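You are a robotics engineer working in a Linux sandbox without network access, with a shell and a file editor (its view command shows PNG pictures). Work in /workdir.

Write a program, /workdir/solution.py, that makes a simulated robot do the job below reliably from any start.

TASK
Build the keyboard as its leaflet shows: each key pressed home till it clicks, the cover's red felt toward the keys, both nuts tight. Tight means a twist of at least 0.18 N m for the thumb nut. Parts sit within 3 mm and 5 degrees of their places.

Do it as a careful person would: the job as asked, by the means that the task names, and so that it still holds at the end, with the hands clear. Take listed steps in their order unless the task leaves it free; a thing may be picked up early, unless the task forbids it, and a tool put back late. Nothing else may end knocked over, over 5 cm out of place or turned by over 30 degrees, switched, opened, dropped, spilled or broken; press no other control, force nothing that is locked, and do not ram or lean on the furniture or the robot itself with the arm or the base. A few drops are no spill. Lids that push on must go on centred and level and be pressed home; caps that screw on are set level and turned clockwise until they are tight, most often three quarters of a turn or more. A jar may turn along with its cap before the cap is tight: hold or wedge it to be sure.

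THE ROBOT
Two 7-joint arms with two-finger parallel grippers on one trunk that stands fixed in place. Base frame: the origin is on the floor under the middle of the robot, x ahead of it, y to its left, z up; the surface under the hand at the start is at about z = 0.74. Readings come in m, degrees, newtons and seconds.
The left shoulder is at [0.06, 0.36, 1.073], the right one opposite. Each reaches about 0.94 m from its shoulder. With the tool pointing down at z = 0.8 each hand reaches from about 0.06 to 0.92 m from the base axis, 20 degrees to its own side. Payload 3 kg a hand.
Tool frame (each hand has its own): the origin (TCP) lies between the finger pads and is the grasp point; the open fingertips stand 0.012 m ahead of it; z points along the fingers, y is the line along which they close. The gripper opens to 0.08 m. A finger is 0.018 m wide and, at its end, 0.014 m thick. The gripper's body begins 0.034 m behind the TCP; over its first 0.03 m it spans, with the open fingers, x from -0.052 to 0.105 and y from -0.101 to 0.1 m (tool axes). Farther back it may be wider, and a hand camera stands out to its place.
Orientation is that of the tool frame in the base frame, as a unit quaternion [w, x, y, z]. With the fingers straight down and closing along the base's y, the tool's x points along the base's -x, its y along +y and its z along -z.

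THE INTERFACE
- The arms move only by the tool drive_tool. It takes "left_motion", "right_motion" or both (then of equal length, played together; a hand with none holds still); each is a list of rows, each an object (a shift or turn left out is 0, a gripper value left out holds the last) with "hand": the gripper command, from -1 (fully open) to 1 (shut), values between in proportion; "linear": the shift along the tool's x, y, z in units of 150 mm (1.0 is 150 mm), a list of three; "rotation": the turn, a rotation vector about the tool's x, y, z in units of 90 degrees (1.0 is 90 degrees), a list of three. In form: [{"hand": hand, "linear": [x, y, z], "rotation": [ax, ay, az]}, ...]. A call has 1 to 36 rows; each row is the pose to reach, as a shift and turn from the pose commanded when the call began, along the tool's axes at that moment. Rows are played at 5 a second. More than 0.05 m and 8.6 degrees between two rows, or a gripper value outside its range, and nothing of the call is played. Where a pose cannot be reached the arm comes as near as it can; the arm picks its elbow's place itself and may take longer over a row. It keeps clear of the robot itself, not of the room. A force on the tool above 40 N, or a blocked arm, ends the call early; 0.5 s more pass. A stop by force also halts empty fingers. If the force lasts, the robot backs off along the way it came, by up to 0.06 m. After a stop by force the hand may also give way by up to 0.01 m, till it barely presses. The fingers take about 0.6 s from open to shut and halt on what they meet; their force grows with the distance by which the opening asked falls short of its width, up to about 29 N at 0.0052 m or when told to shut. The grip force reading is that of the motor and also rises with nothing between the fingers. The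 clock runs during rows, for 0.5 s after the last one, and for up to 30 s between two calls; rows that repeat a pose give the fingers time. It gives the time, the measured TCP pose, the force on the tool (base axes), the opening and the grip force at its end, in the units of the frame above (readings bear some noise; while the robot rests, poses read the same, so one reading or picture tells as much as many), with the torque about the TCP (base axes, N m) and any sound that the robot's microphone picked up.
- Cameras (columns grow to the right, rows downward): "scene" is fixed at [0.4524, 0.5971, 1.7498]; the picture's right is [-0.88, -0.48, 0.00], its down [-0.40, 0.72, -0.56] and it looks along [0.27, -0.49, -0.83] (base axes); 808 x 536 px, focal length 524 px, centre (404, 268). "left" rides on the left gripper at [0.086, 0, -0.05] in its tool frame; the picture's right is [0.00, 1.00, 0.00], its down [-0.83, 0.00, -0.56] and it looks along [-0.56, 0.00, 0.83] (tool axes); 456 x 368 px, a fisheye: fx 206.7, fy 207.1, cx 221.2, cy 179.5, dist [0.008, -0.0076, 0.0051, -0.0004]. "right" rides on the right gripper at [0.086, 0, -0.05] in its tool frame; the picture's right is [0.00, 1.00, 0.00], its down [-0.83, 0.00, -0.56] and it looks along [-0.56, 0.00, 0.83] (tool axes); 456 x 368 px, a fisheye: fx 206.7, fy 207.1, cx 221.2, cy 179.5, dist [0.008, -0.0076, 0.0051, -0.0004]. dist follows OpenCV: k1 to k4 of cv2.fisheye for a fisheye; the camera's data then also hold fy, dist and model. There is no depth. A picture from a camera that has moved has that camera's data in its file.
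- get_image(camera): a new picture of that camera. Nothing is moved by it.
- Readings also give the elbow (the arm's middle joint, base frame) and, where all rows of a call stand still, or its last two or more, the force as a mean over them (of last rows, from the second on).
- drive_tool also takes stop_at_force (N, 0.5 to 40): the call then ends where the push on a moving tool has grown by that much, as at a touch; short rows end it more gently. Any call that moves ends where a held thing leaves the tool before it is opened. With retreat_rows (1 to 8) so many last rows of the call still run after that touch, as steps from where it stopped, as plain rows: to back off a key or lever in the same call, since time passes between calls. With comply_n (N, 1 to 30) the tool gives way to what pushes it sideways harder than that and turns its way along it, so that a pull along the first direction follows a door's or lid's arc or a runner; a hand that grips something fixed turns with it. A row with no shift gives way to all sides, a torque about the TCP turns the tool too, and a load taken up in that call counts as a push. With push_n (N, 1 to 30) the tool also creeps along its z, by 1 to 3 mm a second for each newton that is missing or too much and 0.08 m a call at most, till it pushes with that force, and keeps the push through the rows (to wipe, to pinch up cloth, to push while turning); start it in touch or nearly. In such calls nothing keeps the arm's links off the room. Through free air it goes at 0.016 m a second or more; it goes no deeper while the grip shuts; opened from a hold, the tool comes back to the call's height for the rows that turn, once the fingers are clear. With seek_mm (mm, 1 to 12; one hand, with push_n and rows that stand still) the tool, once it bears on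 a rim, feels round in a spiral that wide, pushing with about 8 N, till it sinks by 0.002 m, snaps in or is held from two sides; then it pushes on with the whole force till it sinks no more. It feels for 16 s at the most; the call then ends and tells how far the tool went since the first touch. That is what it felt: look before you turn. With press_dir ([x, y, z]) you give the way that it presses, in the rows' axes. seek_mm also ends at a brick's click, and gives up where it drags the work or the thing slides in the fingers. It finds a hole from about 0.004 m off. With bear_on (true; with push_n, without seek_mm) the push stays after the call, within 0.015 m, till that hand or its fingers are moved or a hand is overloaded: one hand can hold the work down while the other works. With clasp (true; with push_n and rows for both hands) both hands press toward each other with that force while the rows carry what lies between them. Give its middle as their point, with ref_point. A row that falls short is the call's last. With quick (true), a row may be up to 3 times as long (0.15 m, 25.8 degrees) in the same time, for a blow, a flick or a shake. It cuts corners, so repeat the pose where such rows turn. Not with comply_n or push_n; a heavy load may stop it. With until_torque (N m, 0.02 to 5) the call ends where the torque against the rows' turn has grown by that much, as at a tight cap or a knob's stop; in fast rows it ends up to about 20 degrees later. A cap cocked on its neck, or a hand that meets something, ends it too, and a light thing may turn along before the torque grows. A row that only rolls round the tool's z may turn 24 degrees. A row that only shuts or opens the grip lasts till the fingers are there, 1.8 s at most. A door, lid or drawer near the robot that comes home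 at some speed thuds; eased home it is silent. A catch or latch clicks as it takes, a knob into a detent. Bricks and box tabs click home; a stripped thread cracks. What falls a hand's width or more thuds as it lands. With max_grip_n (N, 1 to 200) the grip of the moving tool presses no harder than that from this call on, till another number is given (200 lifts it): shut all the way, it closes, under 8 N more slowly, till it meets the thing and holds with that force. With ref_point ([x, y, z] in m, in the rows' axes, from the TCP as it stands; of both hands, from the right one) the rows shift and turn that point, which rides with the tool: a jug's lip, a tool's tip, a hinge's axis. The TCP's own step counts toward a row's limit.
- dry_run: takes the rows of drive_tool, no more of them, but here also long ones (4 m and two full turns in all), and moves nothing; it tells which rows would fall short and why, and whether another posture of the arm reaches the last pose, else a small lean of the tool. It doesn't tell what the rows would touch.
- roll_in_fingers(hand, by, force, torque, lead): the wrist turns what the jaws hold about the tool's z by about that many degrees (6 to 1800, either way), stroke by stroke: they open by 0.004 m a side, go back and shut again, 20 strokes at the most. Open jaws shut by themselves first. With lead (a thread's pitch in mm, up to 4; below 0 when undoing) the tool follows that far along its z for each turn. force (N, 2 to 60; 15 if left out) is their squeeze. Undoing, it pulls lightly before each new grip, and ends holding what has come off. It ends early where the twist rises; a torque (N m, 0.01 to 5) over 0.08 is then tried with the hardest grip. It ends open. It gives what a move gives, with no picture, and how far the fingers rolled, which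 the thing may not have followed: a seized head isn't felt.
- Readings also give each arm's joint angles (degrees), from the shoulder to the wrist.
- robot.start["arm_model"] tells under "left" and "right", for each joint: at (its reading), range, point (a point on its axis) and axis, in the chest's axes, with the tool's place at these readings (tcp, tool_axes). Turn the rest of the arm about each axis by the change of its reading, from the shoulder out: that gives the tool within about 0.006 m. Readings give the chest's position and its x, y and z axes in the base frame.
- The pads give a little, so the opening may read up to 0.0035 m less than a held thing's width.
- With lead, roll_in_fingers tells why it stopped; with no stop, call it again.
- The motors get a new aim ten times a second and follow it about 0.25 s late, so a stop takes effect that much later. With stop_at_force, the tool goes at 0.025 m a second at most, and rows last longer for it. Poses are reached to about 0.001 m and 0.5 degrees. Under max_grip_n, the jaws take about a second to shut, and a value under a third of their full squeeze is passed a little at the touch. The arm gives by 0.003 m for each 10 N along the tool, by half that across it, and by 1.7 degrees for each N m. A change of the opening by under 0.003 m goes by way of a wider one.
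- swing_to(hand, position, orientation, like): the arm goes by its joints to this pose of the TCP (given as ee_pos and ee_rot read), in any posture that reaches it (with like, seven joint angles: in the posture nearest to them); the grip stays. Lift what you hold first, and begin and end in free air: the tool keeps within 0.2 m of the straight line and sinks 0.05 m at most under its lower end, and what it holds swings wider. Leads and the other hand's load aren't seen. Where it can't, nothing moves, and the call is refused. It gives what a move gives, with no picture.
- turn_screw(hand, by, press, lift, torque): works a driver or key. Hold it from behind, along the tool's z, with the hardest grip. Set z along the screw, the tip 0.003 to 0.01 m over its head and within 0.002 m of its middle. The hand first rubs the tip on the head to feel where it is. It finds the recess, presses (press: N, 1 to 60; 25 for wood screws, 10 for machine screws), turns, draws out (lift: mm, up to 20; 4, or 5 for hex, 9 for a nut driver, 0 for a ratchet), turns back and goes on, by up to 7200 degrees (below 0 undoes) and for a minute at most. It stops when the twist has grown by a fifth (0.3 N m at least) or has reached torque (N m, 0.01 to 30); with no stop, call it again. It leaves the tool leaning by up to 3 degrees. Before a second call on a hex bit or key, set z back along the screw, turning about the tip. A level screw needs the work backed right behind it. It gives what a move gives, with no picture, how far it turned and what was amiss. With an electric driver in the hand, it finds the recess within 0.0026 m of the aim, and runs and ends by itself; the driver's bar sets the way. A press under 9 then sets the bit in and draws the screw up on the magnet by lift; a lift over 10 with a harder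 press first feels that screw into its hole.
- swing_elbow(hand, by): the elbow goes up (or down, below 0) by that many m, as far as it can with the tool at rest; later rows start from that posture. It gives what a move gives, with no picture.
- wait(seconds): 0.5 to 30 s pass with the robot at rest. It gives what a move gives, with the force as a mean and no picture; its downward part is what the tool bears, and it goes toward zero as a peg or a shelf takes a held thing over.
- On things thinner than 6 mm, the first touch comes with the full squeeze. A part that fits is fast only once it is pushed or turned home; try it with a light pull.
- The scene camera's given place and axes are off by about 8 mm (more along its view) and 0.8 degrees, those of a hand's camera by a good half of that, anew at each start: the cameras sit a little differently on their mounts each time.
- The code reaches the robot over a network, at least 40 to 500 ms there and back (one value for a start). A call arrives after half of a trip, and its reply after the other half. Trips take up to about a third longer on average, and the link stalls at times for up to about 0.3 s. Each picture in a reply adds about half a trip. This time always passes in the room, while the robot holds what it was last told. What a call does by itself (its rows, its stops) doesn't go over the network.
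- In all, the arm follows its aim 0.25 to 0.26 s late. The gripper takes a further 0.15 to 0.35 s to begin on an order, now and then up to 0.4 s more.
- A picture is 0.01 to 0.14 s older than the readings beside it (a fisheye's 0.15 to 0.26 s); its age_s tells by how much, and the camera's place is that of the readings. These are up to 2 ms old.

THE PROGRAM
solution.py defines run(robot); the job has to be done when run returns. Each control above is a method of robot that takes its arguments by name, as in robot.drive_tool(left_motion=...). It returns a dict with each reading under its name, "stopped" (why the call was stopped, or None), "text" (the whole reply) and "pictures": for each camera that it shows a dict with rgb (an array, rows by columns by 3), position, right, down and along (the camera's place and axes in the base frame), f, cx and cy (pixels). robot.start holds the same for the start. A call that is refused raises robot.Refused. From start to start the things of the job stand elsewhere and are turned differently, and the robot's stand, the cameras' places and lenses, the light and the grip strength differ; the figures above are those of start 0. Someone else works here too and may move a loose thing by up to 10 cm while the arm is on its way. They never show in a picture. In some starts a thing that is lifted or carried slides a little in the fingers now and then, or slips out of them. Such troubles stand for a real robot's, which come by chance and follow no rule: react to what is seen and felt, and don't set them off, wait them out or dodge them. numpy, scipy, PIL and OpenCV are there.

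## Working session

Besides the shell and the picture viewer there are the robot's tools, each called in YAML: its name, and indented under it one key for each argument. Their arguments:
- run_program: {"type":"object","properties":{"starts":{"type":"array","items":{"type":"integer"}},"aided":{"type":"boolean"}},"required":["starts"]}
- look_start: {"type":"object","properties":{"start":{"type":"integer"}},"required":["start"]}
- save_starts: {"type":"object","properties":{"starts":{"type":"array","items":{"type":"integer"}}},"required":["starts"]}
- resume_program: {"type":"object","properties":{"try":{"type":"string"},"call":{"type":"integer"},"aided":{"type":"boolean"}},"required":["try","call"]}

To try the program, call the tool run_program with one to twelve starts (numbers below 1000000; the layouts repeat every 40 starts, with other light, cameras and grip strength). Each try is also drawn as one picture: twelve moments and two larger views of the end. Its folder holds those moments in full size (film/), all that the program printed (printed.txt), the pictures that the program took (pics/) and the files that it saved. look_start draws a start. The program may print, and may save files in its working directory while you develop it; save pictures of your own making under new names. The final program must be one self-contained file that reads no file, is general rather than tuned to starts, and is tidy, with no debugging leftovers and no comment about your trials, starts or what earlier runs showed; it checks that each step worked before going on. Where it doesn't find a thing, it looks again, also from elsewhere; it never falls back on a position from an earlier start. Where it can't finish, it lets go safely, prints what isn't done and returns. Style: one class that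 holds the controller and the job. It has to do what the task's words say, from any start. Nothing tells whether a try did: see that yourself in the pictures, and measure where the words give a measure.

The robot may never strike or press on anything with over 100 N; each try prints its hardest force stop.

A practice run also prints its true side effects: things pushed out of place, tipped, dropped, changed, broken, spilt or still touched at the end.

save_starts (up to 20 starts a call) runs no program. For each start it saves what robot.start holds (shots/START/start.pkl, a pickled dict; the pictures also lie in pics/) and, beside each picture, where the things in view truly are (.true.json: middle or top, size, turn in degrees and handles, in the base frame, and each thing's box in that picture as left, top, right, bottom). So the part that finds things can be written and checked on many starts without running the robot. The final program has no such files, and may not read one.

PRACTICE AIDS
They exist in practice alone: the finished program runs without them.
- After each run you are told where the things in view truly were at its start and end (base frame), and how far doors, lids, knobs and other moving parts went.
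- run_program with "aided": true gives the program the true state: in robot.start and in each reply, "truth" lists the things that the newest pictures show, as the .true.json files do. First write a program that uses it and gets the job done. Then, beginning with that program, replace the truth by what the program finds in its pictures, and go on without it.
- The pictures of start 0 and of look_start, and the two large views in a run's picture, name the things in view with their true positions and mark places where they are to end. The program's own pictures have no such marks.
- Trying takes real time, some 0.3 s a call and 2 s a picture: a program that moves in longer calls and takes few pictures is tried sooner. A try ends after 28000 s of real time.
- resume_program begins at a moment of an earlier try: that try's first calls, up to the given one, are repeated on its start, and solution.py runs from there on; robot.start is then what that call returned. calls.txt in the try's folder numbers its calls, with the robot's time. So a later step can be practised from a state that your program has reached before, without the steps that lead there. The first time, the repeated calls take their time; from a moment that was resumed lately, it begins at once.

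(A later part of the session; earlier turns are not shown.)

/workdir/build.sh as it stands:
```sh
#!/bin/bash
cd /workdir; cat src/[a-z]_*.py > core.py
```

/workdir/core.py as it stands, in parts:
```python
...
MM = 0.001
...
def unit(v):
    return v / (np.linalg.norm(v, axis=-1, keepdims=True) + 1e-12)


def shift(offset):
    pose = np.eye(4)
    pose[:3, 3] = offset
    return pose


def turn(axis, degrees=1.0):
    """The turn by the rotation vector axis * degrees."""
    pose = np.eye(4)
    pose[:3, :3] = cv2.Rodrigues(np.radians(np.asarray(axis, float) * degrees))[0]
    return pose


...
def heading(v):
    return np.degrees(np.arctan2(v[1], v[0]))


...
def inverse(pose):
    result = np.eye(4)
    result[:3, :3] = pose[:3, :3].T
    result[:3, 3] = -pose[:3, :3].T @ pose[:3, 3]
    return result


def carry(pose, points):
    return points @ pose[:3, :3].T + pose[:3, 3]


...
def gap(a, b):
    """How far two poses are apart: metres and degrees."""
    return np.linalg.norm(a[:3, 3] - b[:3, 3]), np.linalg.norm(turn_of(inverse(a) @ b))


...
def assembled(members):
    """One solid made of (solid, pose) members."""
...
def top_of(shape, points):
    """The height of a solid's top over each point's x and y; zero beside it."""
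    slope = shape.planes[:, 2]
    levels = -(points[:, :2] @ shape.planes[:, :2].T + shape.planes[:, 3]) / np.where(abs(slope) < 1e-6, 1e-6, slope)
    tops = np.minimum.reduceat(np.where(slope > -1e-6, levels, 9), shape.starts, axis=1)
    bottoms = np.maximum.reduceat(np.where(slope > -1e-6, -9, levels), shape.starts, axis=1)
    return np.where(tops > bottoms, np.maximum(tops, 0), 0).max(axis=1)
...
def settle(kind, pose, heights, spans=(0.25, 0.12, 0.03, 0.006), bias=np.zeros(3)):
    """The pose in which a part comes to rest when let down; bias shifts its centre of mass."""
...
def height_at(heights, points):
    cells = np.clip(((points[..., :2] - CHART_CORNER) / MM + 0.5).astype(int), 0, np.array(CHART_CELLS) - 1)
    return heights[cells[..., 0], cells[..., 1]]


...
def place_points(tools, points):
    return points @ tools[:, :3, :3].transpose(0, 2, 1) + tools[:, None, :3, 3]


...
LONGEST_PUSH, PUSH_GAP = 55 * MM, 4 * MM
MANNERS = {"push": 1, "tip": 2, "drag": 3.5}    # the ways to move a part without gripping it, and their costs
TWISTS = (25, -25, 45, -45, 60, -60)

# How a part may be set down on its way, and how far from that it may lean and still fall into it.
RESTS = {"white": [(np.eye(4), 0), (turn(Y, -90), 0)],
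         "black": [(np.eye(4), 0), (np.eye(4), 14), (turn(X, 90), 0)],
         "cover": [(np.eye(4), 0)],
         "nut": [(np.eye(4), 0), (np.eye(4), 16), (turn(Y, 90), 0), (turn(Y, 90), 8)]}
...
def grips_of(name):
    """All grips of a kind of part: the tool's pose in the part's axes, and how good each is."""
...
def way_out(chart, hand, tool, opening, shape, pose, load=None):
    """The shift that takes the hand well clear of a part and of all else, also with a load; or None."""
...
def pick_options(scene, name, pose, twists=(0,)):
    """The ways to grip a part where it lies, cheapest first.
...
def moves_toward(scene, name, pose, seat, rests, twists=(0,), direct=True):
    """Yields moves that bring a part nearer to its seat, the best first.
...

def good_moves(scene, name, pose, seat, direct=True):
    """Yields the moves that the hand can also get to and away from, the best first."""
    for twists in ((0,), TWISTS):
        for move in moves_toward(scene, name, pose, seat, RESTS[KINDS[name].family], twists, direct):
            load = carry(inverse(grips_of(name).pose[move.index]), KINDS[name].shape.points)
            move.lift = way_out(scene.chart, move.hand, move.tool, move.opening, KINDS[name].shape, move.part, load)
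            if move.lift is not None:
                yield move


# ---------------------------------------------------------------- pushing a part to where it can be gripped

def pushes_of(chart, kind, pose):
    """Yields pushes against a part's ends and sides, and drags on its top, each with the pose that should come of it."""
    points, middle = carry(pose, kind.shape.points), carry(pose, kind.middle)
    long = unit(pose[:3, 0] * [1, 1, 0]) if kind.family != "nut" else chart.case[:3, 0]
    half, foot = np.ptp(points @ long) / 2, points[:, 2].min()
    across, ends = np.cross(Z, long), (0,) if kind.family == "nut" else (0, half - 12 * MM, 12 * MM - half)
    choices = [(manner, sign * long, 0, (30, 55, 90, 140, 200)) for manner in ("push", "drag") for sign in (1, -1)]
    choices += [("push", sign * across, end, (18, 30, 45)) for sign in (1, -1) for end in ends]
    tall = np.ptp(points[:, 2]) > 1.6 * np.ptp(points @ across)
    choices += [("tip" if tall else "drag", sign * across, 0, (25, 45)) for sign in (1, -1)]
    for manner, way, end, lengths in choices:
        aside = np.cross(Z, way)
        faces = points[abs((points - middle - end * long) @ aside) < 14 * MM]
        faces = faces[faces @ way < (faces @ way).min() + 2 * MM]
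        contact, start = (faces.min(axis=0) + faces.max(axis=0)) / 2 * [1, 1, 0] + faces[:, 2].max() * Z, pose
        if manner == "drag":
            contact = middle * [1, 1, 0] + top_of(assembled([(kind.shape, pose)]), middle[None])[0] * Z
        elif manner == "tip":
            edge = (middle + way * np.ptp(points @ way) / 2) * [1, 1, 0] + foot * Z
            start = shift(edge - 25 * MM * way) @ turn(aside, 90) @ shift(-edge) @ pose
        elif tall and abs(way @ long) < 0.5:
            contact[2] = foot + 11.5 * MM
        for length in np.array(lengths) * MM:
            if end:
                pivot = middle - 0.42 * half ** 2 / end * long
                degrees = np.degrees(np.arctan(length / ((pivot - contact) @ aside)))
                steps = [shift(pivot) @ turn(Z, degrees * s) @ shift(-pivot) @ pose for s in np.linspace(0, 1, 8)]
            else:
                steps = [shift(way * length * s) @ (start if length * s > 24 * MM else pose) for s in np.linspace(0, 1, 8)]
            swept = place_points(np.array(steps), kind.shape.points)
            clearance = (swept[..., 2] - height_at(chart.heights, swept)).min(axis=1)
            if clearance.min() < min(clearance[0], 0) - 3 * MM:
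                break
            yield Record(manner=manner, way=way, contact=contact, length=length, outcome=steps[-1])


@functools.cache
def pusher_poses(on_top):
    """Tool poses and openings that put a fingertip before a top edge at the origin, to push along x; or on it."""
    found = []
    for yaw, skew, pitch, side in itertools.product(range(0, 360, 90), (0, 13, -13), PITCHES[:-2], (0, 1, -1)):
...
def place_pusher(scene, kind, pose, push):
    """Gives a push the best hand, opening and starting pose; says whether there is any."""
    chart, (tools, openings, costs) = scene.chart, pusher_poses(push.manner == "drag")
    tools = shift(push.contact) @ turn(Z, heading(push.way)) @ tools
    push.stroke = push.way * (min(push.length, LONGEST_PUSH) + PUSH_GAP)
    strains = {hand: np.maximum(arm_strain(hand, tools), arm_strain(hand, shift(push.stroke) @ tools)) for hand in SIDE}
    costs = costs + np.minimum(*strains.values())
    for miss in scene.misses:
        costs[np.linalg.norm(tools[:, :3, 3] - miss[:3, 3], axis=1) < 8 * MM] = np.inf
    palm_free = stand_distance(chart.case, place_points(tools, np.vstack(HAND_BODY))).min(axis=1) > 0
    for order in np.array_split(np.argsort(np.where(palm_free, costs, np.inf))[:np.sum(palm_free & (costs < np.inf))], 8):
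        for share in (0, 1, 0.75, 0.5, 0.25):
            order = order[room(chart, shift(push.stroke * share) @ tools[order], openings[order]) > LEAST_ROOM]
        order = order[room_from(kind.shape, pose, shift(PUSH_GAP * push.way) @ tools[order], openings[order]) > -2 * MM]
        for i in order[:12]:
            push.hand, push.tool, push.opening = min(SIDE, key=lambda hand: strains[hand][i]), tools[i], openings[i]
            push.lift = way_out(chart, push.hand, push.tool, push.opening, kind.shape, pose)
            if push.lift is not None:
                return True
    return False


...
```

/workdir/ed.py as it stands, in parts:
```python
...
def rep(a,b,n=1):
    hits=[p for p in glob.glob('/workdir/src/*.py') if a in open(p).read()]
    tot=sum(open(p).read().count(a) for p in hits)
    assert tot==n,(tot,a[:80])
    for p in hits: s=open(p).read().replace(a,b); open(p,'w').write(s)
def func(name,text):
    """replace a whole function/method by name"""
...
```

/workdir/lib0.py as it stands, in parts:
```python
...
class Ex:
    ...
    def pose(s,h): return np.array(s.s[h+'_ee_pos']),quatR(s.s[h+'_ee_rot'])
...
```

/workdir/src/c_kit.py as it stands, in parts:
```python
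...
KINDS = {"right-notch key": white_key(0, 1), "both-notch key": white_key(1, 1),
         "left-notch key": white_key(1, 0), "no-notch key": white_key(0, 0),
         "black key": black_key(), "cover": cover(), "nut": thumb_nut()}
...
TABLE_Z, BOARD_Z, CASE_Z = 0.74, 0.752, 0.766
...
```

```bash
cd /workdir; cat src/g_reach.py; cat t23.py t24.py rz.py sv.py ed.py
```

```text
# ---------------------------------------------------------------- where a hand can go

SIDE = {"left": 1, "right": -1}
SHOULDERS = {hand: np.array([0.06, 0.36 * side, 1.073]) for hand, side in SIDE.items()}
POINTING_DOWN = turn(Y, 180)
OPEN = 80 * MM
EYE = np.array([86, 0, -50]) * MM
DETOURS = ((0, 0), (0.84, 0), (0.84, 0.05), (0.88, 0.05), (0.82, 0.12), (0.92, 0.12), (1.0, 0.2))    # up to, and back by
CHART_CORNER, CHART_CELLS = np.array([0.15, -0.85]), (1050, 1700)
BODY_POINTS = np.vstack([solid(*HAND_BODY, spacing=12 * MM).points, *HAND_BODY,
                         box([1], range(-96, 97, 12), [-35])])
FINGER_POINTS = np.vstack([solid(*fingers(0)[2:], spacing=5 * MM).points, *fingers(0)[2:],
                           box((-4, 4), (5, 9), [12.4])])


def wrist_of(hand, tools):
    """Where the wrist joint lies for tool poses (n x 4 x 4), with the elbow upright."""
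    along = tools[:, :3, 2]
    flange = tools[:, :3, 3] - 0.2072 * along - SHOULDERS[hand]
    return flange - 0.088 * unit(flange - along * np.sum(flange * along, axis=1, keepdims=True))


def arm_strain(hand, tools):
    """How awkward tool poses are for an arm: 0 at ease, infinite out of reach."""
    wrist, along = wrist_of(hand, tools), tools[:, :3, 2]
    span = np.linalg.norm(wrist, axis=1)
    forearm = np.arcsin(wrist[:, 2] / span) - np.arccos(np.clip((span ** 2 + 0.0476) / (0.7856 * span), -1, 1))
    bend = wrap(np.degrees(forearm - np.arctan2(along[:, 2], np.sum(along * unit(wrist * [1, 1, 0]), axis=1))) - 12)
    roll = abs(wrist_roll(hand, tools))
    strain = (ramp(span, 0.68, 0.715) + 2 * ramp(bend, 20, -25) + ramp(roll, 100, 150)
              + ramp(-SIDE[hand] * tools[:, 1, 3], 0, 0.25))
    possible = (span < 0.716) & (span > 0.25) & (bend > -26) & (roll < 152)
    return np.where(possible & (wrist[:, 2] + SHOULDERS[hand][2] > CASE_Z + 0.08), strain, np.inf)


def upright_yaw(tools):
    """The heading of tools once their lean is taken out; 0 with the camera toward the robot."""
    x, z = tools[..., :3, 0], tools[..., :3, 2]
    level = x[..., :2] + z[..., :2] * x[..., 2:] / (1 - z[..., 2:])
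    return np.degrees(np.arctan2(-level[..., 1], -level[..., 0]))


def wrist_roll(hand, tools):
    """The last joint's angle from the middle of its range, as a turn about the vertical."""
    offset = tools[..., :3, 3] - 0.2 * tools[..., :3, 2] - SHOULDERS[hand]
    return wrap(upright_yaw(tools) - np.degrees(np.arctan2(offset[..., 1], offset[..., 0])) + 45 * SIDE[hand])


def between(hand, start, end, shares):
    """Tool poses on the way from one to another, turning the way that the wrist allows."""
    leans = [turn_of(turn_onto(-Z, pose[:3, 2])) for pose in (start, end)]
    first, sweep = upright_yaw(start), wrap(upright_yaw(end) - upright_yaw(start))
    sweep += 360 * round((wrist_roll(hand, end) - wrist_roll(hand, start) - sweep) / 360)
    return np.array([shift(start[:3, 3] + s * (end[:3, 3] - start[:3, 3])) @ turn(leans[0] + s * (leans[1] - leans[0]))
                     @ turn(Z, first + s * sweep) @ POINTING_DOWN for s in shares])


def draw_heights(members):
    """A chart (1 mm cells) of the heights of the table and of (solid, pose) members on it."""
    heights = np.full(CHART_CELLS, TABLE_Z, np.float32)
    for shape, pose in members:
        if not np.array_equal(getattr(shape, "drawn_at", None), pose):
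            placed = assembled([(shape, pose)])
            low, high = (np.clip((end(placed.corners[:, :2], axis=0) - CHART_CORNER) / MM + more, 0, CHART_CELLS).astype(int)
                         for end, more in ((np.min, 0), (np.max, 2)))
            cells = np.dstack(np.mgrid[low[0]:high[0], low[1]:high[1]]) * MM + CHART_CORNER
            shape.drawn_at, shape.area = pose.copy(), np.s_[low[0]:high[0], low[1]:high[1]]
            shape.drawn = np.array([top_of(placed, row) for row in cells]).reshape(cells.shape[:2])
        heights[shape.area] = np.maximum(heights[shape.area], shape.drawn)
    return heights


def height_at(heights, points):
    cells = np.clip(((points[..., :2] - CHART_CORNER) / MM + 0.5).astype(int), 0, np.array(CHART_CELLS) - 1)
    return heights[cells[..., 0], cells[..., 1]]


def make_chart(heights, case, shunned=()):
    """What the hand must keep off: heights, also widened, and the places near which nothing should be set down."""
    near, wide = (cv2.dilate(heights, cv2.getStructuringElement(cv2.MORPH_ELLIPSE, (n, n))) for n in (3, 15))
    return Record(heights=heights, near=near, wide=wide, case=case, shunned=shunned)


def stand_distance(case, points):
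    """How far points are from the ledge and the leaflets that lean back over it."""
    x = (points - case[:3, 3]) @ case[:3, 0] - LEDGE_X
    z = points[..., 2] - case[2, 3]
    return np.maximum(np.maximum(-x, LEDGE_Z[0] - z), (z - LEDGE_Z[1]) * 0.54 - x * 0.84)


def place_points(tools, points):
    return points @ tools[:, :3, :3].transpose(0, 2, 1) + tools[:, None, :3, 3]


def hand_points(tools, opening):
    """Points on the fingers and on the body of the hand, for each tool pose."""
    finger = place_points(tools, FINGER_POINTS * [1, 0, 1])
    aside = (FINGER_POINTS[:, 1] + np.reshape(opening, (-1, 1)) / 2)[..., None] * tools[:, None, :3, 1]
    return np.hstack([finger + aside, finger - aside]), place_points(tools, BODY_POINTS)


def room(chart, tools, opening, load=None):
    """How far the hand, and the points of its load, stay above or off everything at tool poses."""
    finger, body = hand_points(tools, opening)
    groups = [(finger, chart.near, 0), (body, chart.wide, 2 * MM)]
    if load is not None:
        groups.append((place_points(tools, load), chart.near, 0))
    return np.min([np.minimum(points[..., 2] - height_at(heights, points), stand_distance(chart.case, points))
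                   .min(axis=1, initial=1) - margin for points, heights, margin in groups], axis=0)


def room_from(shape, pose, tools, opening):
    """How far the hand stays off one solid."""
    points = np.hstack(hand_points(inverse(pose) @ tools, opening))
    return distance_to(shape, points.reshape(-1, 3)).reshape(points.shape[:2]).min(axis=1, initial=1)


def way_points(hand, start, end, cell=12 * MM):
    distance, degrees = gap(start, end)
    count = 2 + int(max(distance / cell, degrees / 6, abs(wrist_roll(hand, end) - wrist_roll(hand, start)) / 6))
    return between(hand, start, end, np.linspace(0, 1, count))


def find_route(chart, hand, start, end, opening, load=None):
    """Corners of a free way between two tool poses, or None."""
    def raised(pose, height, back):
        local = carry(inverse(chart.case), pose[:3, 3])
        return shift(max(height - pose[2, 3], 0) * Z - np.clip(local[0], 0, back) * chart.case[:3, 0]) @ pose

    at_ends = room(chart, np.array([start, end]), opening, load).min() - 2 * MM
    coarse = Record(**{**vars(chart), "near": chart.wide})
    for margin, staged, (height, back) in itertools.product((8 * MM, 3 * MM), (False, True), DETOURS):
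        out, down = ([pose, *staged * [raised(pose, 0, back)], raised(pose, height, back)] for pose in (start, end))
        corners = out + down[::-1]
        legs = [way_points(hand, a, b) for a, b in zip(corners, corners[1:])]
        middle = legs[len(legs) // 2][slice(None) if height else slice(1, -1)]
        if (room(coarse, middle, opening, load).min(initial=1) >= margin + 2 * MM
                and room(chart, np.concatenate(legs), opening, load).min() >= np.clip(at_ends, -5 * MM, margin)):
            return [b for a, b in zip(corners, corners[1:]) if not np.allclose(a, b)] or [end]
    return None


@functools.cache
def camera_stances(distance):
    """Tool poses that have the origin in the upper part of the picture, and how awkward each is."""
    found = []
    for yaw, pitch, ahead, aside in itertools.product(range(0, 360, 15), (0, 12, -12, 24, -24), (26, 10), (0, 22, -22)):
        look = (turn(Y, -ahead) @ turn(X, aside))[:3, 2]
        found.append((turn(Z, yaw) @ POINTING_DOWN @ turn(Y, pitch) @ shift(-EYE - distance * look),
                      abs(pitch) / 40 + abs(aside) / 40))
    return [np.array(column) for column in zip(*found)]


def view_options(chart, hand, start, point, toward, distance, yaw=None):
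    """Yields costs and tool poses for looking at a point from about the direction toward."""
    tools, costs = camera_stances(distance)
    tools = shift(point) @ tools
    eyes = place_points(tools, EYE[None])[:, 0]
    costs = (costs + arm_strain(hand, tools) + np.degrees(np.arccos(np.clip(unit(eyes - point) @ unit(toward), -1, 1))) / 12
             + abs(wrist_roll(hand, tools) - wrist_roll(hand, start)) / 120
             + (0 if yaw is None else abs(wrap(upright_yaw(tools) - yaw)) / 20))
    for i in np.argsort(costs)[:300]:
        sight = point + np.outer(np.linspace(0.15, 1, 20), eyes[i] - point)
        if (costs[i] < np.inf and room(chart, tools[[i]], OPEN)[0] > 18 * MM and stand_distance(chart.case, sight).min() > 8 * MM
                and (sight[:, 2] > height_at(chart.wide, sight)).all()):
            yield costs[i], tools[i]
from t21 import *
import collections
def scene_for(n,p,parts,C,si):
    H=draw_heights([(FURNITURE,C),(CASE_BULK,C)]+[(KINDS[q.name].shape,q.pose) for q in parts if q is not p]+[(KINDS[k].shape,C@s) for k,s in STEPS[:si]])
    return Record(chart=make_chart(H,C),thorough=False,misses=[])
from t23 import *
def study(n):
    C,parts=truth_parts(n); out=[]
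    for p in parts:
        fam=KINDS[p.name].family; si={'white':2,'black':11,'cover':13,'nut':14}[fam]; t=time.time()
        sc=scene_for(n,p,parts,C,si); m=next(good_moves(sc,p.name,p.pose,C@STEPS[si][1]),None); tag=''
        loc=inverse(C)@p.pose; desc=f'{fam} xy {np.round(loc[:2,3]*1000)} yaw {heading(loc[:3,0]):.0f} tilt {p.t["tilt"]}'
        if m is None:
            sc=scene_for(n,p,parts,C,0); tag='E'; pose=p.pose
            for k in range(6):
                m=next(good_moves(sc,p.name,pose,C@STEPS[si][1]),None)
                if m: break
                q=best_push(sc,p.name,pose)
                if q is None: break
                tag+=f' {q.manner}({heading(q.way):.0f},{q.length*1000:.0f},lean {np.degrees(np.arcsin(q.tool[2,0])):.0f},op {q.opening*1000:.0f})'
                pose=q.outcome if q.length<=LONGEST_PUSH+1e-6 else shift(q.way*LONGEST_PUSH)@pose
                pose=settle(KINDS[p.name],pose,sc.chart.heights)
        if m is None: out.append(f'NONE {desc} {tag} {time.time()-t:.0f}s |')
        elif len(tag)>1: out.append(f'[{desc} {tag} {m.carries} tw {m.twist} {time.time()-t:.0f}s]')
        elif m.carries>1 or tag or m.twist: out.append(f'{fam[0]}{m.carries}{tag}{"t" if m.twist else ""}')
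    print(n,' '.join(out),flush=True)
for n in map(int,sys.argv[1:]): study(n)
"""rear zone study"""
from dv import *
def sample_case(i):
    g=np.random.default_rng(i); C=shift([g.choice([.66,.71,.71,.76]),g.choice([-.07,-.02,.03,.08]),CASE_Z]); name=['left-notch key','black key','black key','nut'][i%4]; k=KINDS[name]
    ground=draw_heights([(FURNITURE,C),(CASE_BULK,C)])
    while True:
        rest=np.eye(4) if g.random()<.7 or name=='nut' else turn(X,g.choice([90,-90]))
        y=g.uniform(-150,520) if i%4==0 else g.uniform(-480,200); x=g.uniform(150,182) if i<1000 else g.uniform(185,205)
        p=settle(k,C@shift(np.array([x,y,30])*MM)@turn(Z,g.uniform(0,360))@rest,ground); pts=carry(p,k.shape.points)
        if (height_at(ground,pts)<BOARD_Z+MM).all() and min(angle(Z,s*a) for a in p[:3,:3].T for s in (1,-1))<25: return C,name,p,ground
def solve(C,name,pose,ground):
    k=KINDS[name]; sc=Record(chart=make_chart(ground,C),thorough=False,misses=[]); seat=C@STEPS[last_step(name)][1]; tag=''; t=time.process_time()
    loc=inverse(C)@pose; desc=f"{k.family[0]} C{C[0,3]:.2f},{C[1,3]:.2f} {np.round(loc[:3,3]*1000).astype(int)} h{heading(loc[:3,0]):.0f} t{angle(pose[:3,2],Z):.0f}"
    for _ in range(8):
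        m=next(good_moves(sc,name,pose,seat),None)
        if m: return True,desc,tag+f' G{m.carries}{"t" if m.twist else ""} {time.process_time()-t:.0f}s'
        q=best_push(sc,name,pose)
        if q is None: break
        tag+=f' {q.manner}({heading(q.way):.0f},{q.length*1000:.0f})'
        pose=settle(k,q.outcome if q.length<=LONGEST_PUSH+1e-6 else shift(q.way*LONGEST_PUSH)@pose,ground)
    return False,desc,tag+f' {time.process_time()-t:.0f}s'
if __name__=='__main__':
    for i in eval(sys.argv[1]):
        ok,d,t=solve(*sample_case(i)); print(i,'ok  ' if ok else 'FAIL',d,t,flush=True)
"""replay of the first survey"""
from ih import *
def first_survey(r,k=0):
    S=shots(r); groups=[]; prev=False
    for s in S:
        cur=s['stack'][-1:]==['survey']
        if cur and not prev: groups.append([])
        if cur: groups[-1].append(s)
        prev=cur
    return groups
def run1(r,verbose=False):
    V=first_survey(r)[0]; b=builder(V[0]); views=b.weighed([view_of(s) for s in V]); T={}
    for s in V:
        for t in s['truth']: T[(t['name'],tuple(np.round(t['centre'],2)))]=t
    grid_=carry(b.bench, plan_grid(np.array([-0.07, 0.02, 0]), 0.33, 0.58, 2 * MM)); t0=time.process_time()
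    F=b.finds(views,grid_,b.missing()); out=[]
    for p in F:
        e=truth_err(p.name,p.pose,list(T.values()))[0]
        if e>20: out.append(f"FALSE {p.name[:5]} {np.round(p.pose[:2,3]*1000)} b{p.borne:.2f} i{p.inside:.2f}/{p.around:.2f}")
    for t in T.values():
        if t['name'] in FAM.values() and not any(FAM[KINDS[p.name].family]==t['name'] and np.linalg.norm(p.pose[:3,3]-t['centre'])<.02 for p in F):
            out.append(f"MISS {t['name'][:5]} {np.round(carry(inverse(b.bench),np.array(t['centre']))*1000)} t{t['tilt']}")
    return f"{r[1:3]}_{r[9:]} n{len(V)} cpu{time.process_time()-t0:.0f} "+'; '.join(out)
if __name__=='__main__':
    R=[r[5:] for r in sorted(glob.glob('runs/017_*')+glob.glob('runs/019_*')+glob.glob('runs/02[1-9]_*'))]
    if len(sys.argv)>2: R=[a.replace('_','_start') for a in sys.argv[2:]]
    for r in R[int(sys.argv[1])%2::2] if int(sys.argv[1])<2 else R: print(run1(r),flush=True)
import glob,sys
def rep(a,b,n=1):
    hits=[p for p in glob.glob('/workdir/src/*.py') if a in open(p).read()]
    tot=sum(open(p).read().count(a) for p in hits)
    assert tot==n,(tot,a[:80])
    for p in hits: s=open(p).read().replace(a,b); open(p,'w').write(s)
def func(name,text):
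    """replace a whole function/method by name"""
    import re
    for p in glob.glob('/workdir/src/*.py'):
        L=open(p).read().split('\n')
        for i,l in enumerate(L):
            m=re.match(r'( *)def '+name+r'\(',l)
            if m and len(m[1]) in (0,4):
                j=i+1
                while j<len(L) and (not L[j].strip() or L[j].startswith(m[1]+' ')): j+=1
                while not L[j-1].strip(): j-=1
                if not text.strip():
                    while j<len(L) and not L[j].strip(): j+=1
                L[i:j]=text.strip('\n').split('\n') if text.strip() else []; open(p,'w').write('\n'.join(L)); return
    raise KeyError(name)
```

```bash
cd /workdir; cat > e1.py <<'EOF'
from ed import *
rep('''MANNERS = {"push": 1, "tip": 2, "drag": 3.5}    # the ways to move a part without gripping it, and their costs''',
    '''MANNERS = {"push": 1, "tip": 2, "drag": 3.5}    # the ways to move a part without gripping it, and their costs
BRINK = 165 * MM    # behind this line a part is in danger of falling between the board and the leaflets' stand''')
func('good_moves','''
def good_moves(scene, name, pose, seat, direct=True):
    """Yields the moves that the hand can also get to and away from, the best first."""
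    rests, as_it_lies = RESTS[KINDS[name].family], max(FACES, key=lambda face: face[2, :3] @ pose[2, :3])
    if not any(np.allclose(rest, as_it_lies) for rest, _ in rests):
        rests = rests + [(as_it_lies, 0)]
    for twists in ((0,), TWISTS):
        for move in moves_toward(scene, name, pose, seat, rests, twists, direct):
            load = carry(inverse(grips_of(name).pose[move.index]), KINDS[name].shape.points)
            move.lift = way_out(scene.chart, move.hand, move.tool, move.opening, KINDS[name].shape, move.part, load)
            if move.lift is not None:
                yield move
''')
rep('''# How a part may be set down on its way''','''FACES = [np.eye(4), turn(X, 90), turn(X, -90), turn(X, 180), turn(Y, 90), turn(Y, -90)]
# How a part may be set down on its way''')
func('pushes_of','''
def pushes_of(chart, kind, pose):
    """Yields pushes against a part's ends and sides, and drags on its top, each with the pose that should come of it."""
    points, middle, rearward = carry(pose, kind.shape.points), carry(pose, kind.middle), chart.case[:3, 0]
    long = unit(pose[:3, 0] * [1, 1, 0]) if kind.family != "nut" else rearward
    half, foot = np.ptp(points @ long) / 2, points[:, 2].min()
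    across, ends = np.cross(Z, long), (0,) if kind.family == "nut" else (0, half - 12 * MM, 12 * MM - half)
    choices = [(manner, sign * long, steer, 0, (30, 55, 90, 140, 200))
               for manner, steer in (("push", 0), ("push", 0.14), ("drag", 0)) for sign in (1, -1)]
    choices += [("push", sign * across, 0, end, (18, 30, 45)) for sign in (1, -1) for end in ends]
    tall = np.ptp(points[:, 2]) > 1.6 * np.ptp(points @ across)
    choices += [("tip" if tall else "drag", sign * across, 0, 0, (25, 45)) for sign in (1, -1)]
    # What lies partly on the board rides up over its edge; what lies wholly on it hardly follows a drag.
    over_board = height_at(chart.heights, points) > BOARD_Z - MM
    floor, brink = BOARD_Z * (over_board.mean() > 0.15), max(chart.case[:3, 3] @ rearward + BRINK, middle @ rearward + 2 * MM)
    for manner, facing, steer, end, lengths in choices:
        aside, way = np.cross(Z, facing), unit(facing - steer * rearward)
        faces = points[abs((points - middle - end * long) @ aside) < 14 * MM]
        faces = faces[faces @ facing < (faces @ facing).min() + 2 * MM]
        contact, start = (faces.min(axis=0) + faces.max(axis=0)) / 2 * [1, 1, 0] + faces[:, 2].max() * Z, pose
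        if manner == "drag":
            contact = middle * [1, 1, 0] + top_of(assembled([(kind.shape, pose)]), middle[None])[0] * Z
        elif manner == "tip":
            edge = (middle + way * np.ptp(points @ way) / 2) * [1, 1, 0] + foot * Z
            start = shift(edge - 25 * MM * way) @ turn(aside, 90) @ shift(-edge) @ pose
        elif tall and abs(way @ long) < 0.5:
            contact[2] = foot + 11.5 * MM
        for length in np.array(lengths) * MM:
            if end:
                pivot = middle - 0.42 * half ** 2 / end * long
                degrees = np.degrees(np.arctan(length / ((pivot - contact) @ aside)))
                steps = [shift(pivot) @ turn(Z, degrees * s) @ shift(-pivot) @ pose for s in np.linspace(0, 1, 8)]
            else:
                steps = [shift(way * length * s) @ (start if length * s > 24 * MM else pose) for s in np.linspace(0, 1, 8)]
            swept = place_points(np.array(steps), kind.shape.points)
            clearance = (np.maximum(swept[..., 2], floor) - height_at(chart.heights, swept)).min(axis=1)
            if clearance.min() < min(clearance[0], 0) - 3 * MM or carry(steps[-1], kind.middle) @ rearward > brink:
                break
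            cost = MANNERS[manner] + 5.5 * (manner == "drag") * over_board.mean() + length / 0.12 + 3 * steer
            yield Record(manner=manner, facing=facing, way=way, contact=contact, length=length, outcome=steps[-1], cost=cost)
''')
rep("turn(Z, heading(push.way)) @ tools","turn(Z, heading(push.facing)) @ tools")
func('best_push','''
def best_push(scene, name, pose, seat, direct=True):
    """The first of a few short pushes after which a part should be free to grip, or None."""
    kind, chart, waiting, tried = KINDS[name], scene.chart, [], list(scene.pushed_from)

    def offer(start, earlier):
        for push in pushes_of(chart, kind, start):
            depth, aside, _ = carry(inverse(chart.case), push.outcome[:3, 3])
            push.start, push.series = start, earlier + [push]
            push.rank = (sum(each.cost for each in push.series) + max(depth - 0.05, 0) / 0.023
                         + 1.5 * (depth > 0.09 and CASE_SPAN[0] < aside < CASE_SPAN[1]))
            waiting.append(push)
        waiting.sort(key=lambda push: -push.rank)

    offer(pose, [])
    while waiting and len(tried) < 150:
        push = waiting.pop()
        known = any(np.less(gap(push.outcome, other), (10 * MM, 6)).all() for other in tried)
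        if not known and place_pusher(scene, kind, push.start, push):
            tried.append(push.outcome)
            outcome = settle(kind, push.outcome, chart.heights)
            if len(pick_options(scene, name, outcome, (0, 45, -45))) >= 4 and any(good_moves(scene, name, outcome, seat, direct)):
                return push.series[0]
            if len(push.series) < 4:
                offer(outcome, push.series)
    return None
''')
EOF
python e1.py; cat src/c_kit.py | sed -n 1,125p; cat devwrap.py
```

```text
# ---------------------------------------------------------------- the kit, the bench and the hand

def ring(x, y, z, radius):
    points = drum(x, y, radius, [z], sides=12)
    return np.vstack([points, points[:1]])


def rectangle(xs, ys, z):
    return box(xs, ys, [z])[[0, 1, 3, 2, 0]]


def part_kind(family, shade, shape, holds, holes=()):
    """A kind of part. holes are places and normals. A hold is the axis along which the fingers
    close, the sides that they may come from, and the middle and size of the block they grip."""
    low, high = shape.corners.min(axis=0), shape.corners.max(axis=0)
    grid = np.array(list(itertools.product(*np.linspace(low, high, 24).T)))
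    return Record(family=family, shade=shade, shape=shape, size=high - low,
                  middle=grid[distance_to(shape, grid) < 1e-6].mean(axis=0),
                  holes=[(np.array(place) * MM, normal) for place, normal in holes],
                  holds=[(axis, sides, np.array(place) * MM, np.array(size) * MM)
                         for axis, sides, place, size in holds])


def white_key(left_notch, right_notch):
    tail = (-11 + 6.25 * right_notch, 11 - 6.25 * left_notch)
    middle, width = sum(tail) / 2, tail[1] - tail[0]
    places = [(x, middle, width) for x in (-4, 14, 32, 48)] + [(-32, 0, 22), (-49, 0, 22)]
    return part_kind(
        "white", "light", solid(box((-60, -18), (-11, 11), (-9, 9)), box((-19, 60), tail, (-9, 9))),
        holds=[(axis, (side, -side), (x, y, 0), (0, w, 18))
               for axis, side in ((Y, Z), (Z, Y)) for x, y, w in places],
        holes=[((-40, 0, -9), -Z), ((40, middle, -9), -Z)])


def black_key():
    raised = np.vstack([box((-38.3, 22.5), (-5.9, 5.9), [2.6]), box((-32, 22.5), (-4.8, 4.8), [14.5])])
    return part_kind(
        "black", "dark", solid(box((-38.3, 38.5), (-5.9, 5.9), (-15, 2.7)), raised),
        holds=[(axis, (side, -side), (x, 0, 0), (0, 11, 30))
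               for axis, side in ((Y, Z), (Z, Y)) for x in (-4, -21, 12)]
        + [(X, (Y, -Y), (0, 0, z), (77, 12, 0)) for z in (-6, -2, -10)]
        + [(X, (Z, -Z), (0, y, -6), (77, 0, 18)) for y in (0, -4, 4)])


def cover():
    return part_kind(
        "cover", "dark", solid(box((-24, 24), (-95.5, 95.5), (-5, 5)), prints=[ring(8, y, 5, 3) for y in STUDS]),
        holds=[(X, (Z,), (0, y, 0), (48, 0, 10)) for y in (23.5, 0, -25, 50, -45, 82, -66)],
        holes=[((8, y, 5), Z) for y in STUDS])


def thumb_nut():
    shape = solid(drum(0, 0, 12.8, (-1.5, 6.5)), drum(0, 0, 6.5, (-6.5, -1.4), sides=16),
                  prints=[ring(0, 0, z, 2.5) for z in (6.5, -6.5)])
    shape.mirrors = True
    return part_kind("nut", "shiny", shape, holds=[(Y, (Z, -Z), (x, 0, 2.5), (0, 25, 8)) for x in (0, -3, 3)]
                     + [(Y, (X, -X), (0, 0, 2.5), (0, 25, 0))], holes=[((0, 0, 6.5), Z), ((0, 0, -6.5), -Z)])


def pin(x, y):
    return np.vstack([drum(x, y, 2.3, (-1, 6.4), sides=8), drum(x, y, 1.1, [9.4], sides=8)])


PALM = np.vstack([box((-16, 19), (-98, 98), [-35]), box((-26, 26), (-102, 102), [-75]),
                  box((-32, 32), (-102, 102), (-100, -128))])
HAND_BODY = [PALM, box((-52, -20), (-18, 18), (-85, -45)), drum(0, 0, 55, (-290, -128), sides=8),
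             np.vstack([box([x], (-16, 16), [z]) for x, z in ((101, -54), (79, -66), (115, -76), (93, -90))])]


def fingers(opening_mm):
    """Both fingers' pieces, in the tool frame like the body with its camera and wrist."""
    pieces = []
    for side in (-1, 1):
        inner, step, tip, knuckle = side * (opening_mm / 2 + np.array([0, 3, 14, 26]))
        pieces += [box((-9, 9), (inner, tip), (-7, 12.4)),
                   np.vstack([box((-9, 9), (step, tip), [-6]), box((-11, 11), (step, knuckle), (-28, -35))])]
    return pieces


@functools.cache
def hand_in_view(opening_mm):
    return solid(PALM, *fingers(opening_mm), spacing=1)


STUDS = (70.5, -70.5)
WHITE_ROW = [(82.25 - 23.5 * i, notch) for i, notch in enumerate(
    ["right", "both", "left", "right", "both", "both", "left", "no"])]
BLACK_ROW = (70.5, 0, -47, 47, -23.5)
KINDS = {"right-notch key": white_key(0, 1), "both-notch key": white_key(1, 1),
         "left-notch key": white_key(1, 0), "no-notch key": white_key(0, 0),
         "black key": black_key(), "cover": cover(), "nut": thumb_nut()}

# The leaflet's steps in their order: each a kind of part and its seat in the case. Of the five keys of
# the third picture, the plain one goes in before its neighbour, so that the fingers can take it out again
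# if it lies the wrong way round.
STEPS = ([(f"{notch}-notch key", shift(np.array([0, y, 9]) * MM)) for y, notch in WHITE_ROW[:6] + WHITE_ROW[:5:-1]]
         + [("black key", shift(np.array([21.5, y, 15]) * MM)) for y in BLACK_ROW]
         + [("cover", shift(np.array([70, 0, 23.5]) * MM))]
         + [("nut", shift(np.array([78, y, 34.5]) * MM)) for y in STUDS])


def last_step(name):
    return max(index for index, step in enumerate(STEPS) if step[0] == name)


PIN_PLACES = np.array(
    [(0, y) + place[:2] / MM for y, notch in WHITE_ROW for place, _ in KINDS[f"{notch}-notch key"].holes]
    + [(x, y) for y in BLACK_ROW for x in (-0.5, 51.5)])
CASE_PIECES = [box((-65.8, 94), (-106, 150), (-14, -0.3)), box((-65.8, 94), (95.7, 150), (-14, 8)),
               box((-65.8, 94), (-106, -95.7), (-14, 8)), box((61.8, 94), (-95.5, 95.5), (-14, 17.8)),
               *[drum(78, y, 2.7, (17, 39), sides=8) for y in STUDS]]
CASE = solid(*CASE_PIECES, *[pin(x, y) for x, y in PIN_PLACES],
             prints=[rectangle((41, 55), ys, 8.6) for ys in ((103.5, 120.7), (125.3, 142.5))]
             + [rectangle((-60.8, 89.5), (99, 147), 8.6), box([-60], (-95.5, 95.5), [-0.2])])

# The bench, in the axes of the case: the board under it and the leaflet stand behind it.
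TABLE_Z, BOARD_Z, CASE_Z = 0.74, 0.752, 0.766
BOARD = solid(box((-161, 179.5), (-368.7, 411.3), (-26, -14)))
LEDGE_X, LEDGE_Z = 189 * MM, (55 * MM, 77 * MM)
BRACKETS = [box((189, 380), (y - 9, y + 9), (-26, 60)) for y in (-569, -179, 221, 611)]
STAND = solid(np.vstack([box([x], (-578, 620), [z]) for x, z in ((189, 55), (189, 77), (355, 336), (380, 55))]),
              *BRACKETS, spacing=1)
FURNITURE = solid(box((-161, 179.5), (-368.7, 411.3), (-26, -14)), *BRACKETS, spacing=1)
TABLE_TOP = ((-0.40, 0.26), (-0.555, 0.595))
CASE_BULK = solid(*CASE_PIECES, box((-43, 55), (-88, 88), (-1, 9.5)), spacing=1)


# ---- dev wrapper
import pickle as _pk, time as _t, traceback as _tb, os as _os
np.set_printoptions(precision=1,suppress=True,linewidth=200)
_log=open('log.txt','w'); _shots=open('shots.pkl','wb'); _B=[None]; _stack=[]; _n=[0]; _truth=[None]; _last=[None]
def _pv(T): return np.round(np.r_[T[:3,3]*1000,turn_of(T)],1)
def _tv(h,T): return f"{np.round(T[:3,3]*1000,1)} yaw {upright_yaw(T):.0f} lean {angle(T[:3,2],-Z):.0f}"
def _w(s):
    b=_B[0]; _log.write(f"{b.state['time_s'] if b else 0:7.1f} #{_n[0]} {' '*len(_stack)}{s}\n"); _log.flush()
_FAM={'white piano key':'white','black piano key':'black','hinge cover':'cover','thumb nut':'nut'}
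def _match(name,pose):
    c=[t for t in _truth[0] or [] if _FAM.get(t['name'])==KINDS[name].family]
    if not c: return ''
    t=min(c,key=lambda t:np.linalg.norm(t['centre']-pose[:3,3]))
    return f" | d {np.round((pose[:3,3]-t['centre'])*1000,1)} yaw {wrap(heading(pose[:3,0])-t['yaw']-90):.0f} tilt {angle(pose[:3,2],Z):.0f}/{t['tilt']}"
def _s(x):
    if isinstance(x,np.ndarray): return str(_pv(x)) if x.shape==(4,4) else str(np.round(x*1000,1)) if x.size<7 else 'arr'
    if isinstance(x,Record):
        if hasattr(x,'rivals'): return f"<{x.name} {_pv(x.pose)} {'PERCHED ' if x.perched else ''}sc {getattr(x,'score',0):.2f} b {getattr(x,'borne',0):.2f} in {x.inside:.2f} ar {getattr(x,'around',0):.2f} ld {getattr(x,'lead',0):.2f} riv {' '.join(k[:2]+'%.2f'%g.score for k,g in x.rivals.items() if k!=x.name)}{_match(x.name,x.pose)}>"
        if hasattr(x,'twist'): return f"<move {x.hand} {_tv(x.hand,x.tool)} op {x.opening*1000:.0f} tw {x.twist} n {x.carries} cost {x.cost:.1f} -> {_tv(x.hand,x.release)}>"
        if hasattr(x,'stroke'): return f"<{x.manner} {x.hand} {_tv(x.hand,x.tool)} op {x.opening*1000:.0f} way {heading(x.way):.0f} len {x.length}>"
        return 'rec'
    if isinstance(x,(list,tuple)): return '['+', '.join(_s(y) for y in x[:16])+']'
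    if isinstance(x,float): return '%.4f'%x
    return str(x)[:60]
class _Proxy:
    def __init__(s,r): s._r=r; s.start=r.start; s.Refused=r.Refused
    def __getattr__(s,k):
        def f(**a):
            _n[0]+=1; r=getattr(s._r,k)(**a)
            if k=='get_image':
                _truth[0]=r.get('truth'); b=_B[0]; h=a['camera']; p=dict(r['pictures'][h]); p['rgb']=cv2.imencode('.png',p['rgb'])[1]
                strip=lambda q:Record(**{k:v for k,v in vars(q).items() if k not in('views','rivals')})
                _pk.dump(dict(n=_n[0],hand=h,tool=b.tool(h),width=b.width(h),pic=p,truth=_truth[0],stack=list(_stack),mounts=b.mounts,case=b.case,bench=b.bench,held=b.held,seated=len(b.seated),dropped=b.dropped,loose=[strip(q) for q in b.loose]),_shots); _shots.flush(); _w('picture')
            elif k=='dry_run':
                t=[v for q,v in r.items() if 'short' in q]
                if t: _w('dry: '+t[0][:170])
            else:
                h='left' if 'left_motion' in a else 'right' if 'right_motion' in a else a.get('hand'); b=_B[0]; b.state=r
                if k=='wait':
                    d=max(np.linalg.norm(np.array(r[q+'_ee_pos'])-_last[0][q+'_ee_pos']) for q in SIDE); _last[0]=r
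                    if d>.0005 or r.get('heard'): _w(f". wait {d*1000:.1f} {'HEARD '+str(r['heard']) if r.get('heard') else ''}")
                    return r
                _last[0]=r
                _w(f". {h[0]} {len(a.get(h+'_motion',[]))} {[k for k in a if 'motion' not in k]} {_tv(h,b.tool(h))} F {r[h+'_wrist_force']} M {r[h+'_moment'][2]} w {r[h+'_width']*1000:.1f} j5 {r[h+'_joint angles'][4]:.0f} {'HEARD '+str(r['heard']) if r.get('heard') else ''} {'STOP '+r['stopped'][:110] if r['stopped'] else ''}")
            return r
        return f
def _trace(f,name,skip=0,args=True,after=None):
    def g(*a,**k):
        if args: _w(f"{name} {' '.join(_s(x) for x in a[skip:])}")
        _stack.append(name); t=_t.process_time()
        try: r=f(*a,**k)
        except Setback as e:
            _stack.pop()
            if not getattr(e,'seen',0): e.seen=1; _w(f'SETBACK in {name}: {e}')
            raise
        _stack.pop(); dt=_t.process_time()-t
        if r is not None and _s(r)!='rec' or after: _w(f"{name} = {_s(r)} {after(*a) if after else ''} {'cpu %.0f'%dt if dt>2 else ''}")
        return r
    return g
for _k in 'survey search_case look_for_missing pick set_down put_aside nudge lower_in press screw_down make_room do_step recover'.split(): setattr(Builder,_k,_trace(getattr(Builder,_k),_k,1))
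for _k in 'choose_move hemmed_in confirm turning_range'.split(): setattr(Builder,_k,_trace(getattr(Builder,_k),_k,1,False))
Builder.inspect=_trace(Builder.inspect,'inspect',1,True,lambda b,p:_s(p))
Builder.find_case=_trace(Builder.find_case,'find_case',1,True,lambda b:f"{_pv(b.case)} {[_pv(m) for m in b.mounts.values()]}")
Builder.sight_seat=_trace(Builder.sight_seat,'sight_seat',1,False,lambda b,v:str(_pv(inverse(b.bench)@b.case)))
_fh=fit_held
def fit_held(view,name,held,*a):
    r=_fh(view,name,held,*a); _w(f"fit_held {'SLID' if r[1] else ''} {support([view],KINDS[name].shape,view.tool@r[0])[0]:.2f} {_pv(inverse(held)@r[0])}{_match(name,view.tool@r[0])}"); return r
_se=search
def search(*a):
    r=_se(*a)
    for p in r: _w('found '+_s(p))
    return r
best_push=_trace(best_push,'best_push',1,False); find_perched=_trace(find_perched,'find_perched',1,False)
def run(robot):
    b=Builder(_Proxy(robot)); _last[0]=robot.start; _B[0]=b
    try: DEV(b) if 'DEV' in globals() else b.build()
    except Exception: _w('CRASH '+_tb.format_exc()); print(_tb.format_exc()[-600:])
    import resource; _w(f'END rss {resource.getrusage(0).ru_maxrss//1024} cpu {_t.process_time():.0f} seated {len(b.seated)}')
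```

```bash
cd /workdir; export OMP_NUM_THREADS=1 OPENBLAS_NUM_THREADS=1; cat > e2.py <<'EOF'
from ed import *
rep("1.5 * (depth > 0.09 and CASE_SPAN[0] < aside < CASE_SPAN[1]))","1.5 * (depth > 0.09 and abs(aside - 0.02) < 0.15))")
EOF
python e2.py; ./build.sh
sed -i 's/misses=\[\])/misses=[],pushed_from=[])/' t23.py rz.py
sed -i 's/q=best_push(sc,p.name,pose)/q=best_push(sc,p.name,pose,C@STEPS[si][1]); sc.pushed_from.append(pose)/' t24.py
sed -i 's/q=best_push(sc,name,pose)/q=best_push(sc,name,pose,seat); sc.pushed_from.append(pose)/' rz.py
sed -i 's/for k in range(6)/for k in range(9)/; s/,lean {np.degrees(np.arcsin(q.tool\[2,0\])):.0f},op {q.opening\*1000:.0f}//' t24.py
(timeout 560 python t24.py 10 13 7 23 25 > o1.txt 2>&1 &) ; timeout 560 python t24.py 31 39 30 37 21 27 > o2.txt 2>&1; sleep 5; cat o1.txt o2.txt
```

```text
10 [white xy [144. 436.] yaw 87 tilt 8 E push(177,45) 2 tw 25 3s] [black xy [169.  36.] yaw 83 tilt 0 E tip(173,45) 3 tw 0 3s] [black xy [170. -90.] yaw -86 tilt 0 E push(-94,55) 2 tw 0 2s]
13 w2t w2 b2Et [black xy [ 176. -376.] yaw -73 tilt 17 E tip(-163,25) 3 tw -45 4s] b2 b2 [nut xy [-100. -381.] yaw -49 tilt 90 E push(-90,18) 2 tw 0 3s]
7 [white xy [176. 362.] yaw -90 tilt 0 E push(-98,140) push(-180,30) push(-111,55) 2 tw -45 8s] b2 [nut xy [ 171. -250.] yaw 141 tilt 0 E push(-90,18) 2 tw 0 4s]
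23 [white xy [172. 218.] yaw -83 tilt 0 E push(-173,45) 2 tw 45 2s] [white xy [124.  40.] yaw 90 tilt 0 E push(90,200) push(98,140) push(98,90) 2 tw 45 7s]
25 c2 [white xy [161.  93.] yaw 83 tilt 0 E push(-97,55) push(173,18) 2 tw -60 9s]
31 w3 w2 b2 [black xy [158. -13.] yaw 97 tilt 0 E push(105,200) 2 tw 0 2s]
39 w2 [white xy [142.  98.] yaw 94 tilt 0 E push(4,30) 2 tw 45 4s] [black xy [158. -20.] yaw 116 tilt 0 E tip(-154,45) push(-154,18) 3 tw 0 5s] b2
30 w3 [white xy [138. 366.] yaw -88 tilt 0 E push(-178,30) 2 tw -60 3s] [white xy [147.  77.] yaw -94 tilt 0 E push(-4,30) 2 tw -45 6s] [black xy [ 142. -399.] yaw 179 tilt 104 E drag(179,90) push(179,55) 3 tw 0 6s] b2
37 w2t [black xy [ 166. -110.] yaw 54 tilt 0 E drag(-126,55) 2 tw -25 4s]
21 [white xy [153. 142.] yaw 83 tilt 0 E push(83,30) push(173,45) 2 tw 60 5s] b3
27 w3 [black xy [173.  36.] yaw 67 tilt 0 E tip(157,25) push(-23,18) push(-92,200) push(-92,140) push(-92,90) 2 tw 0 11s]
```

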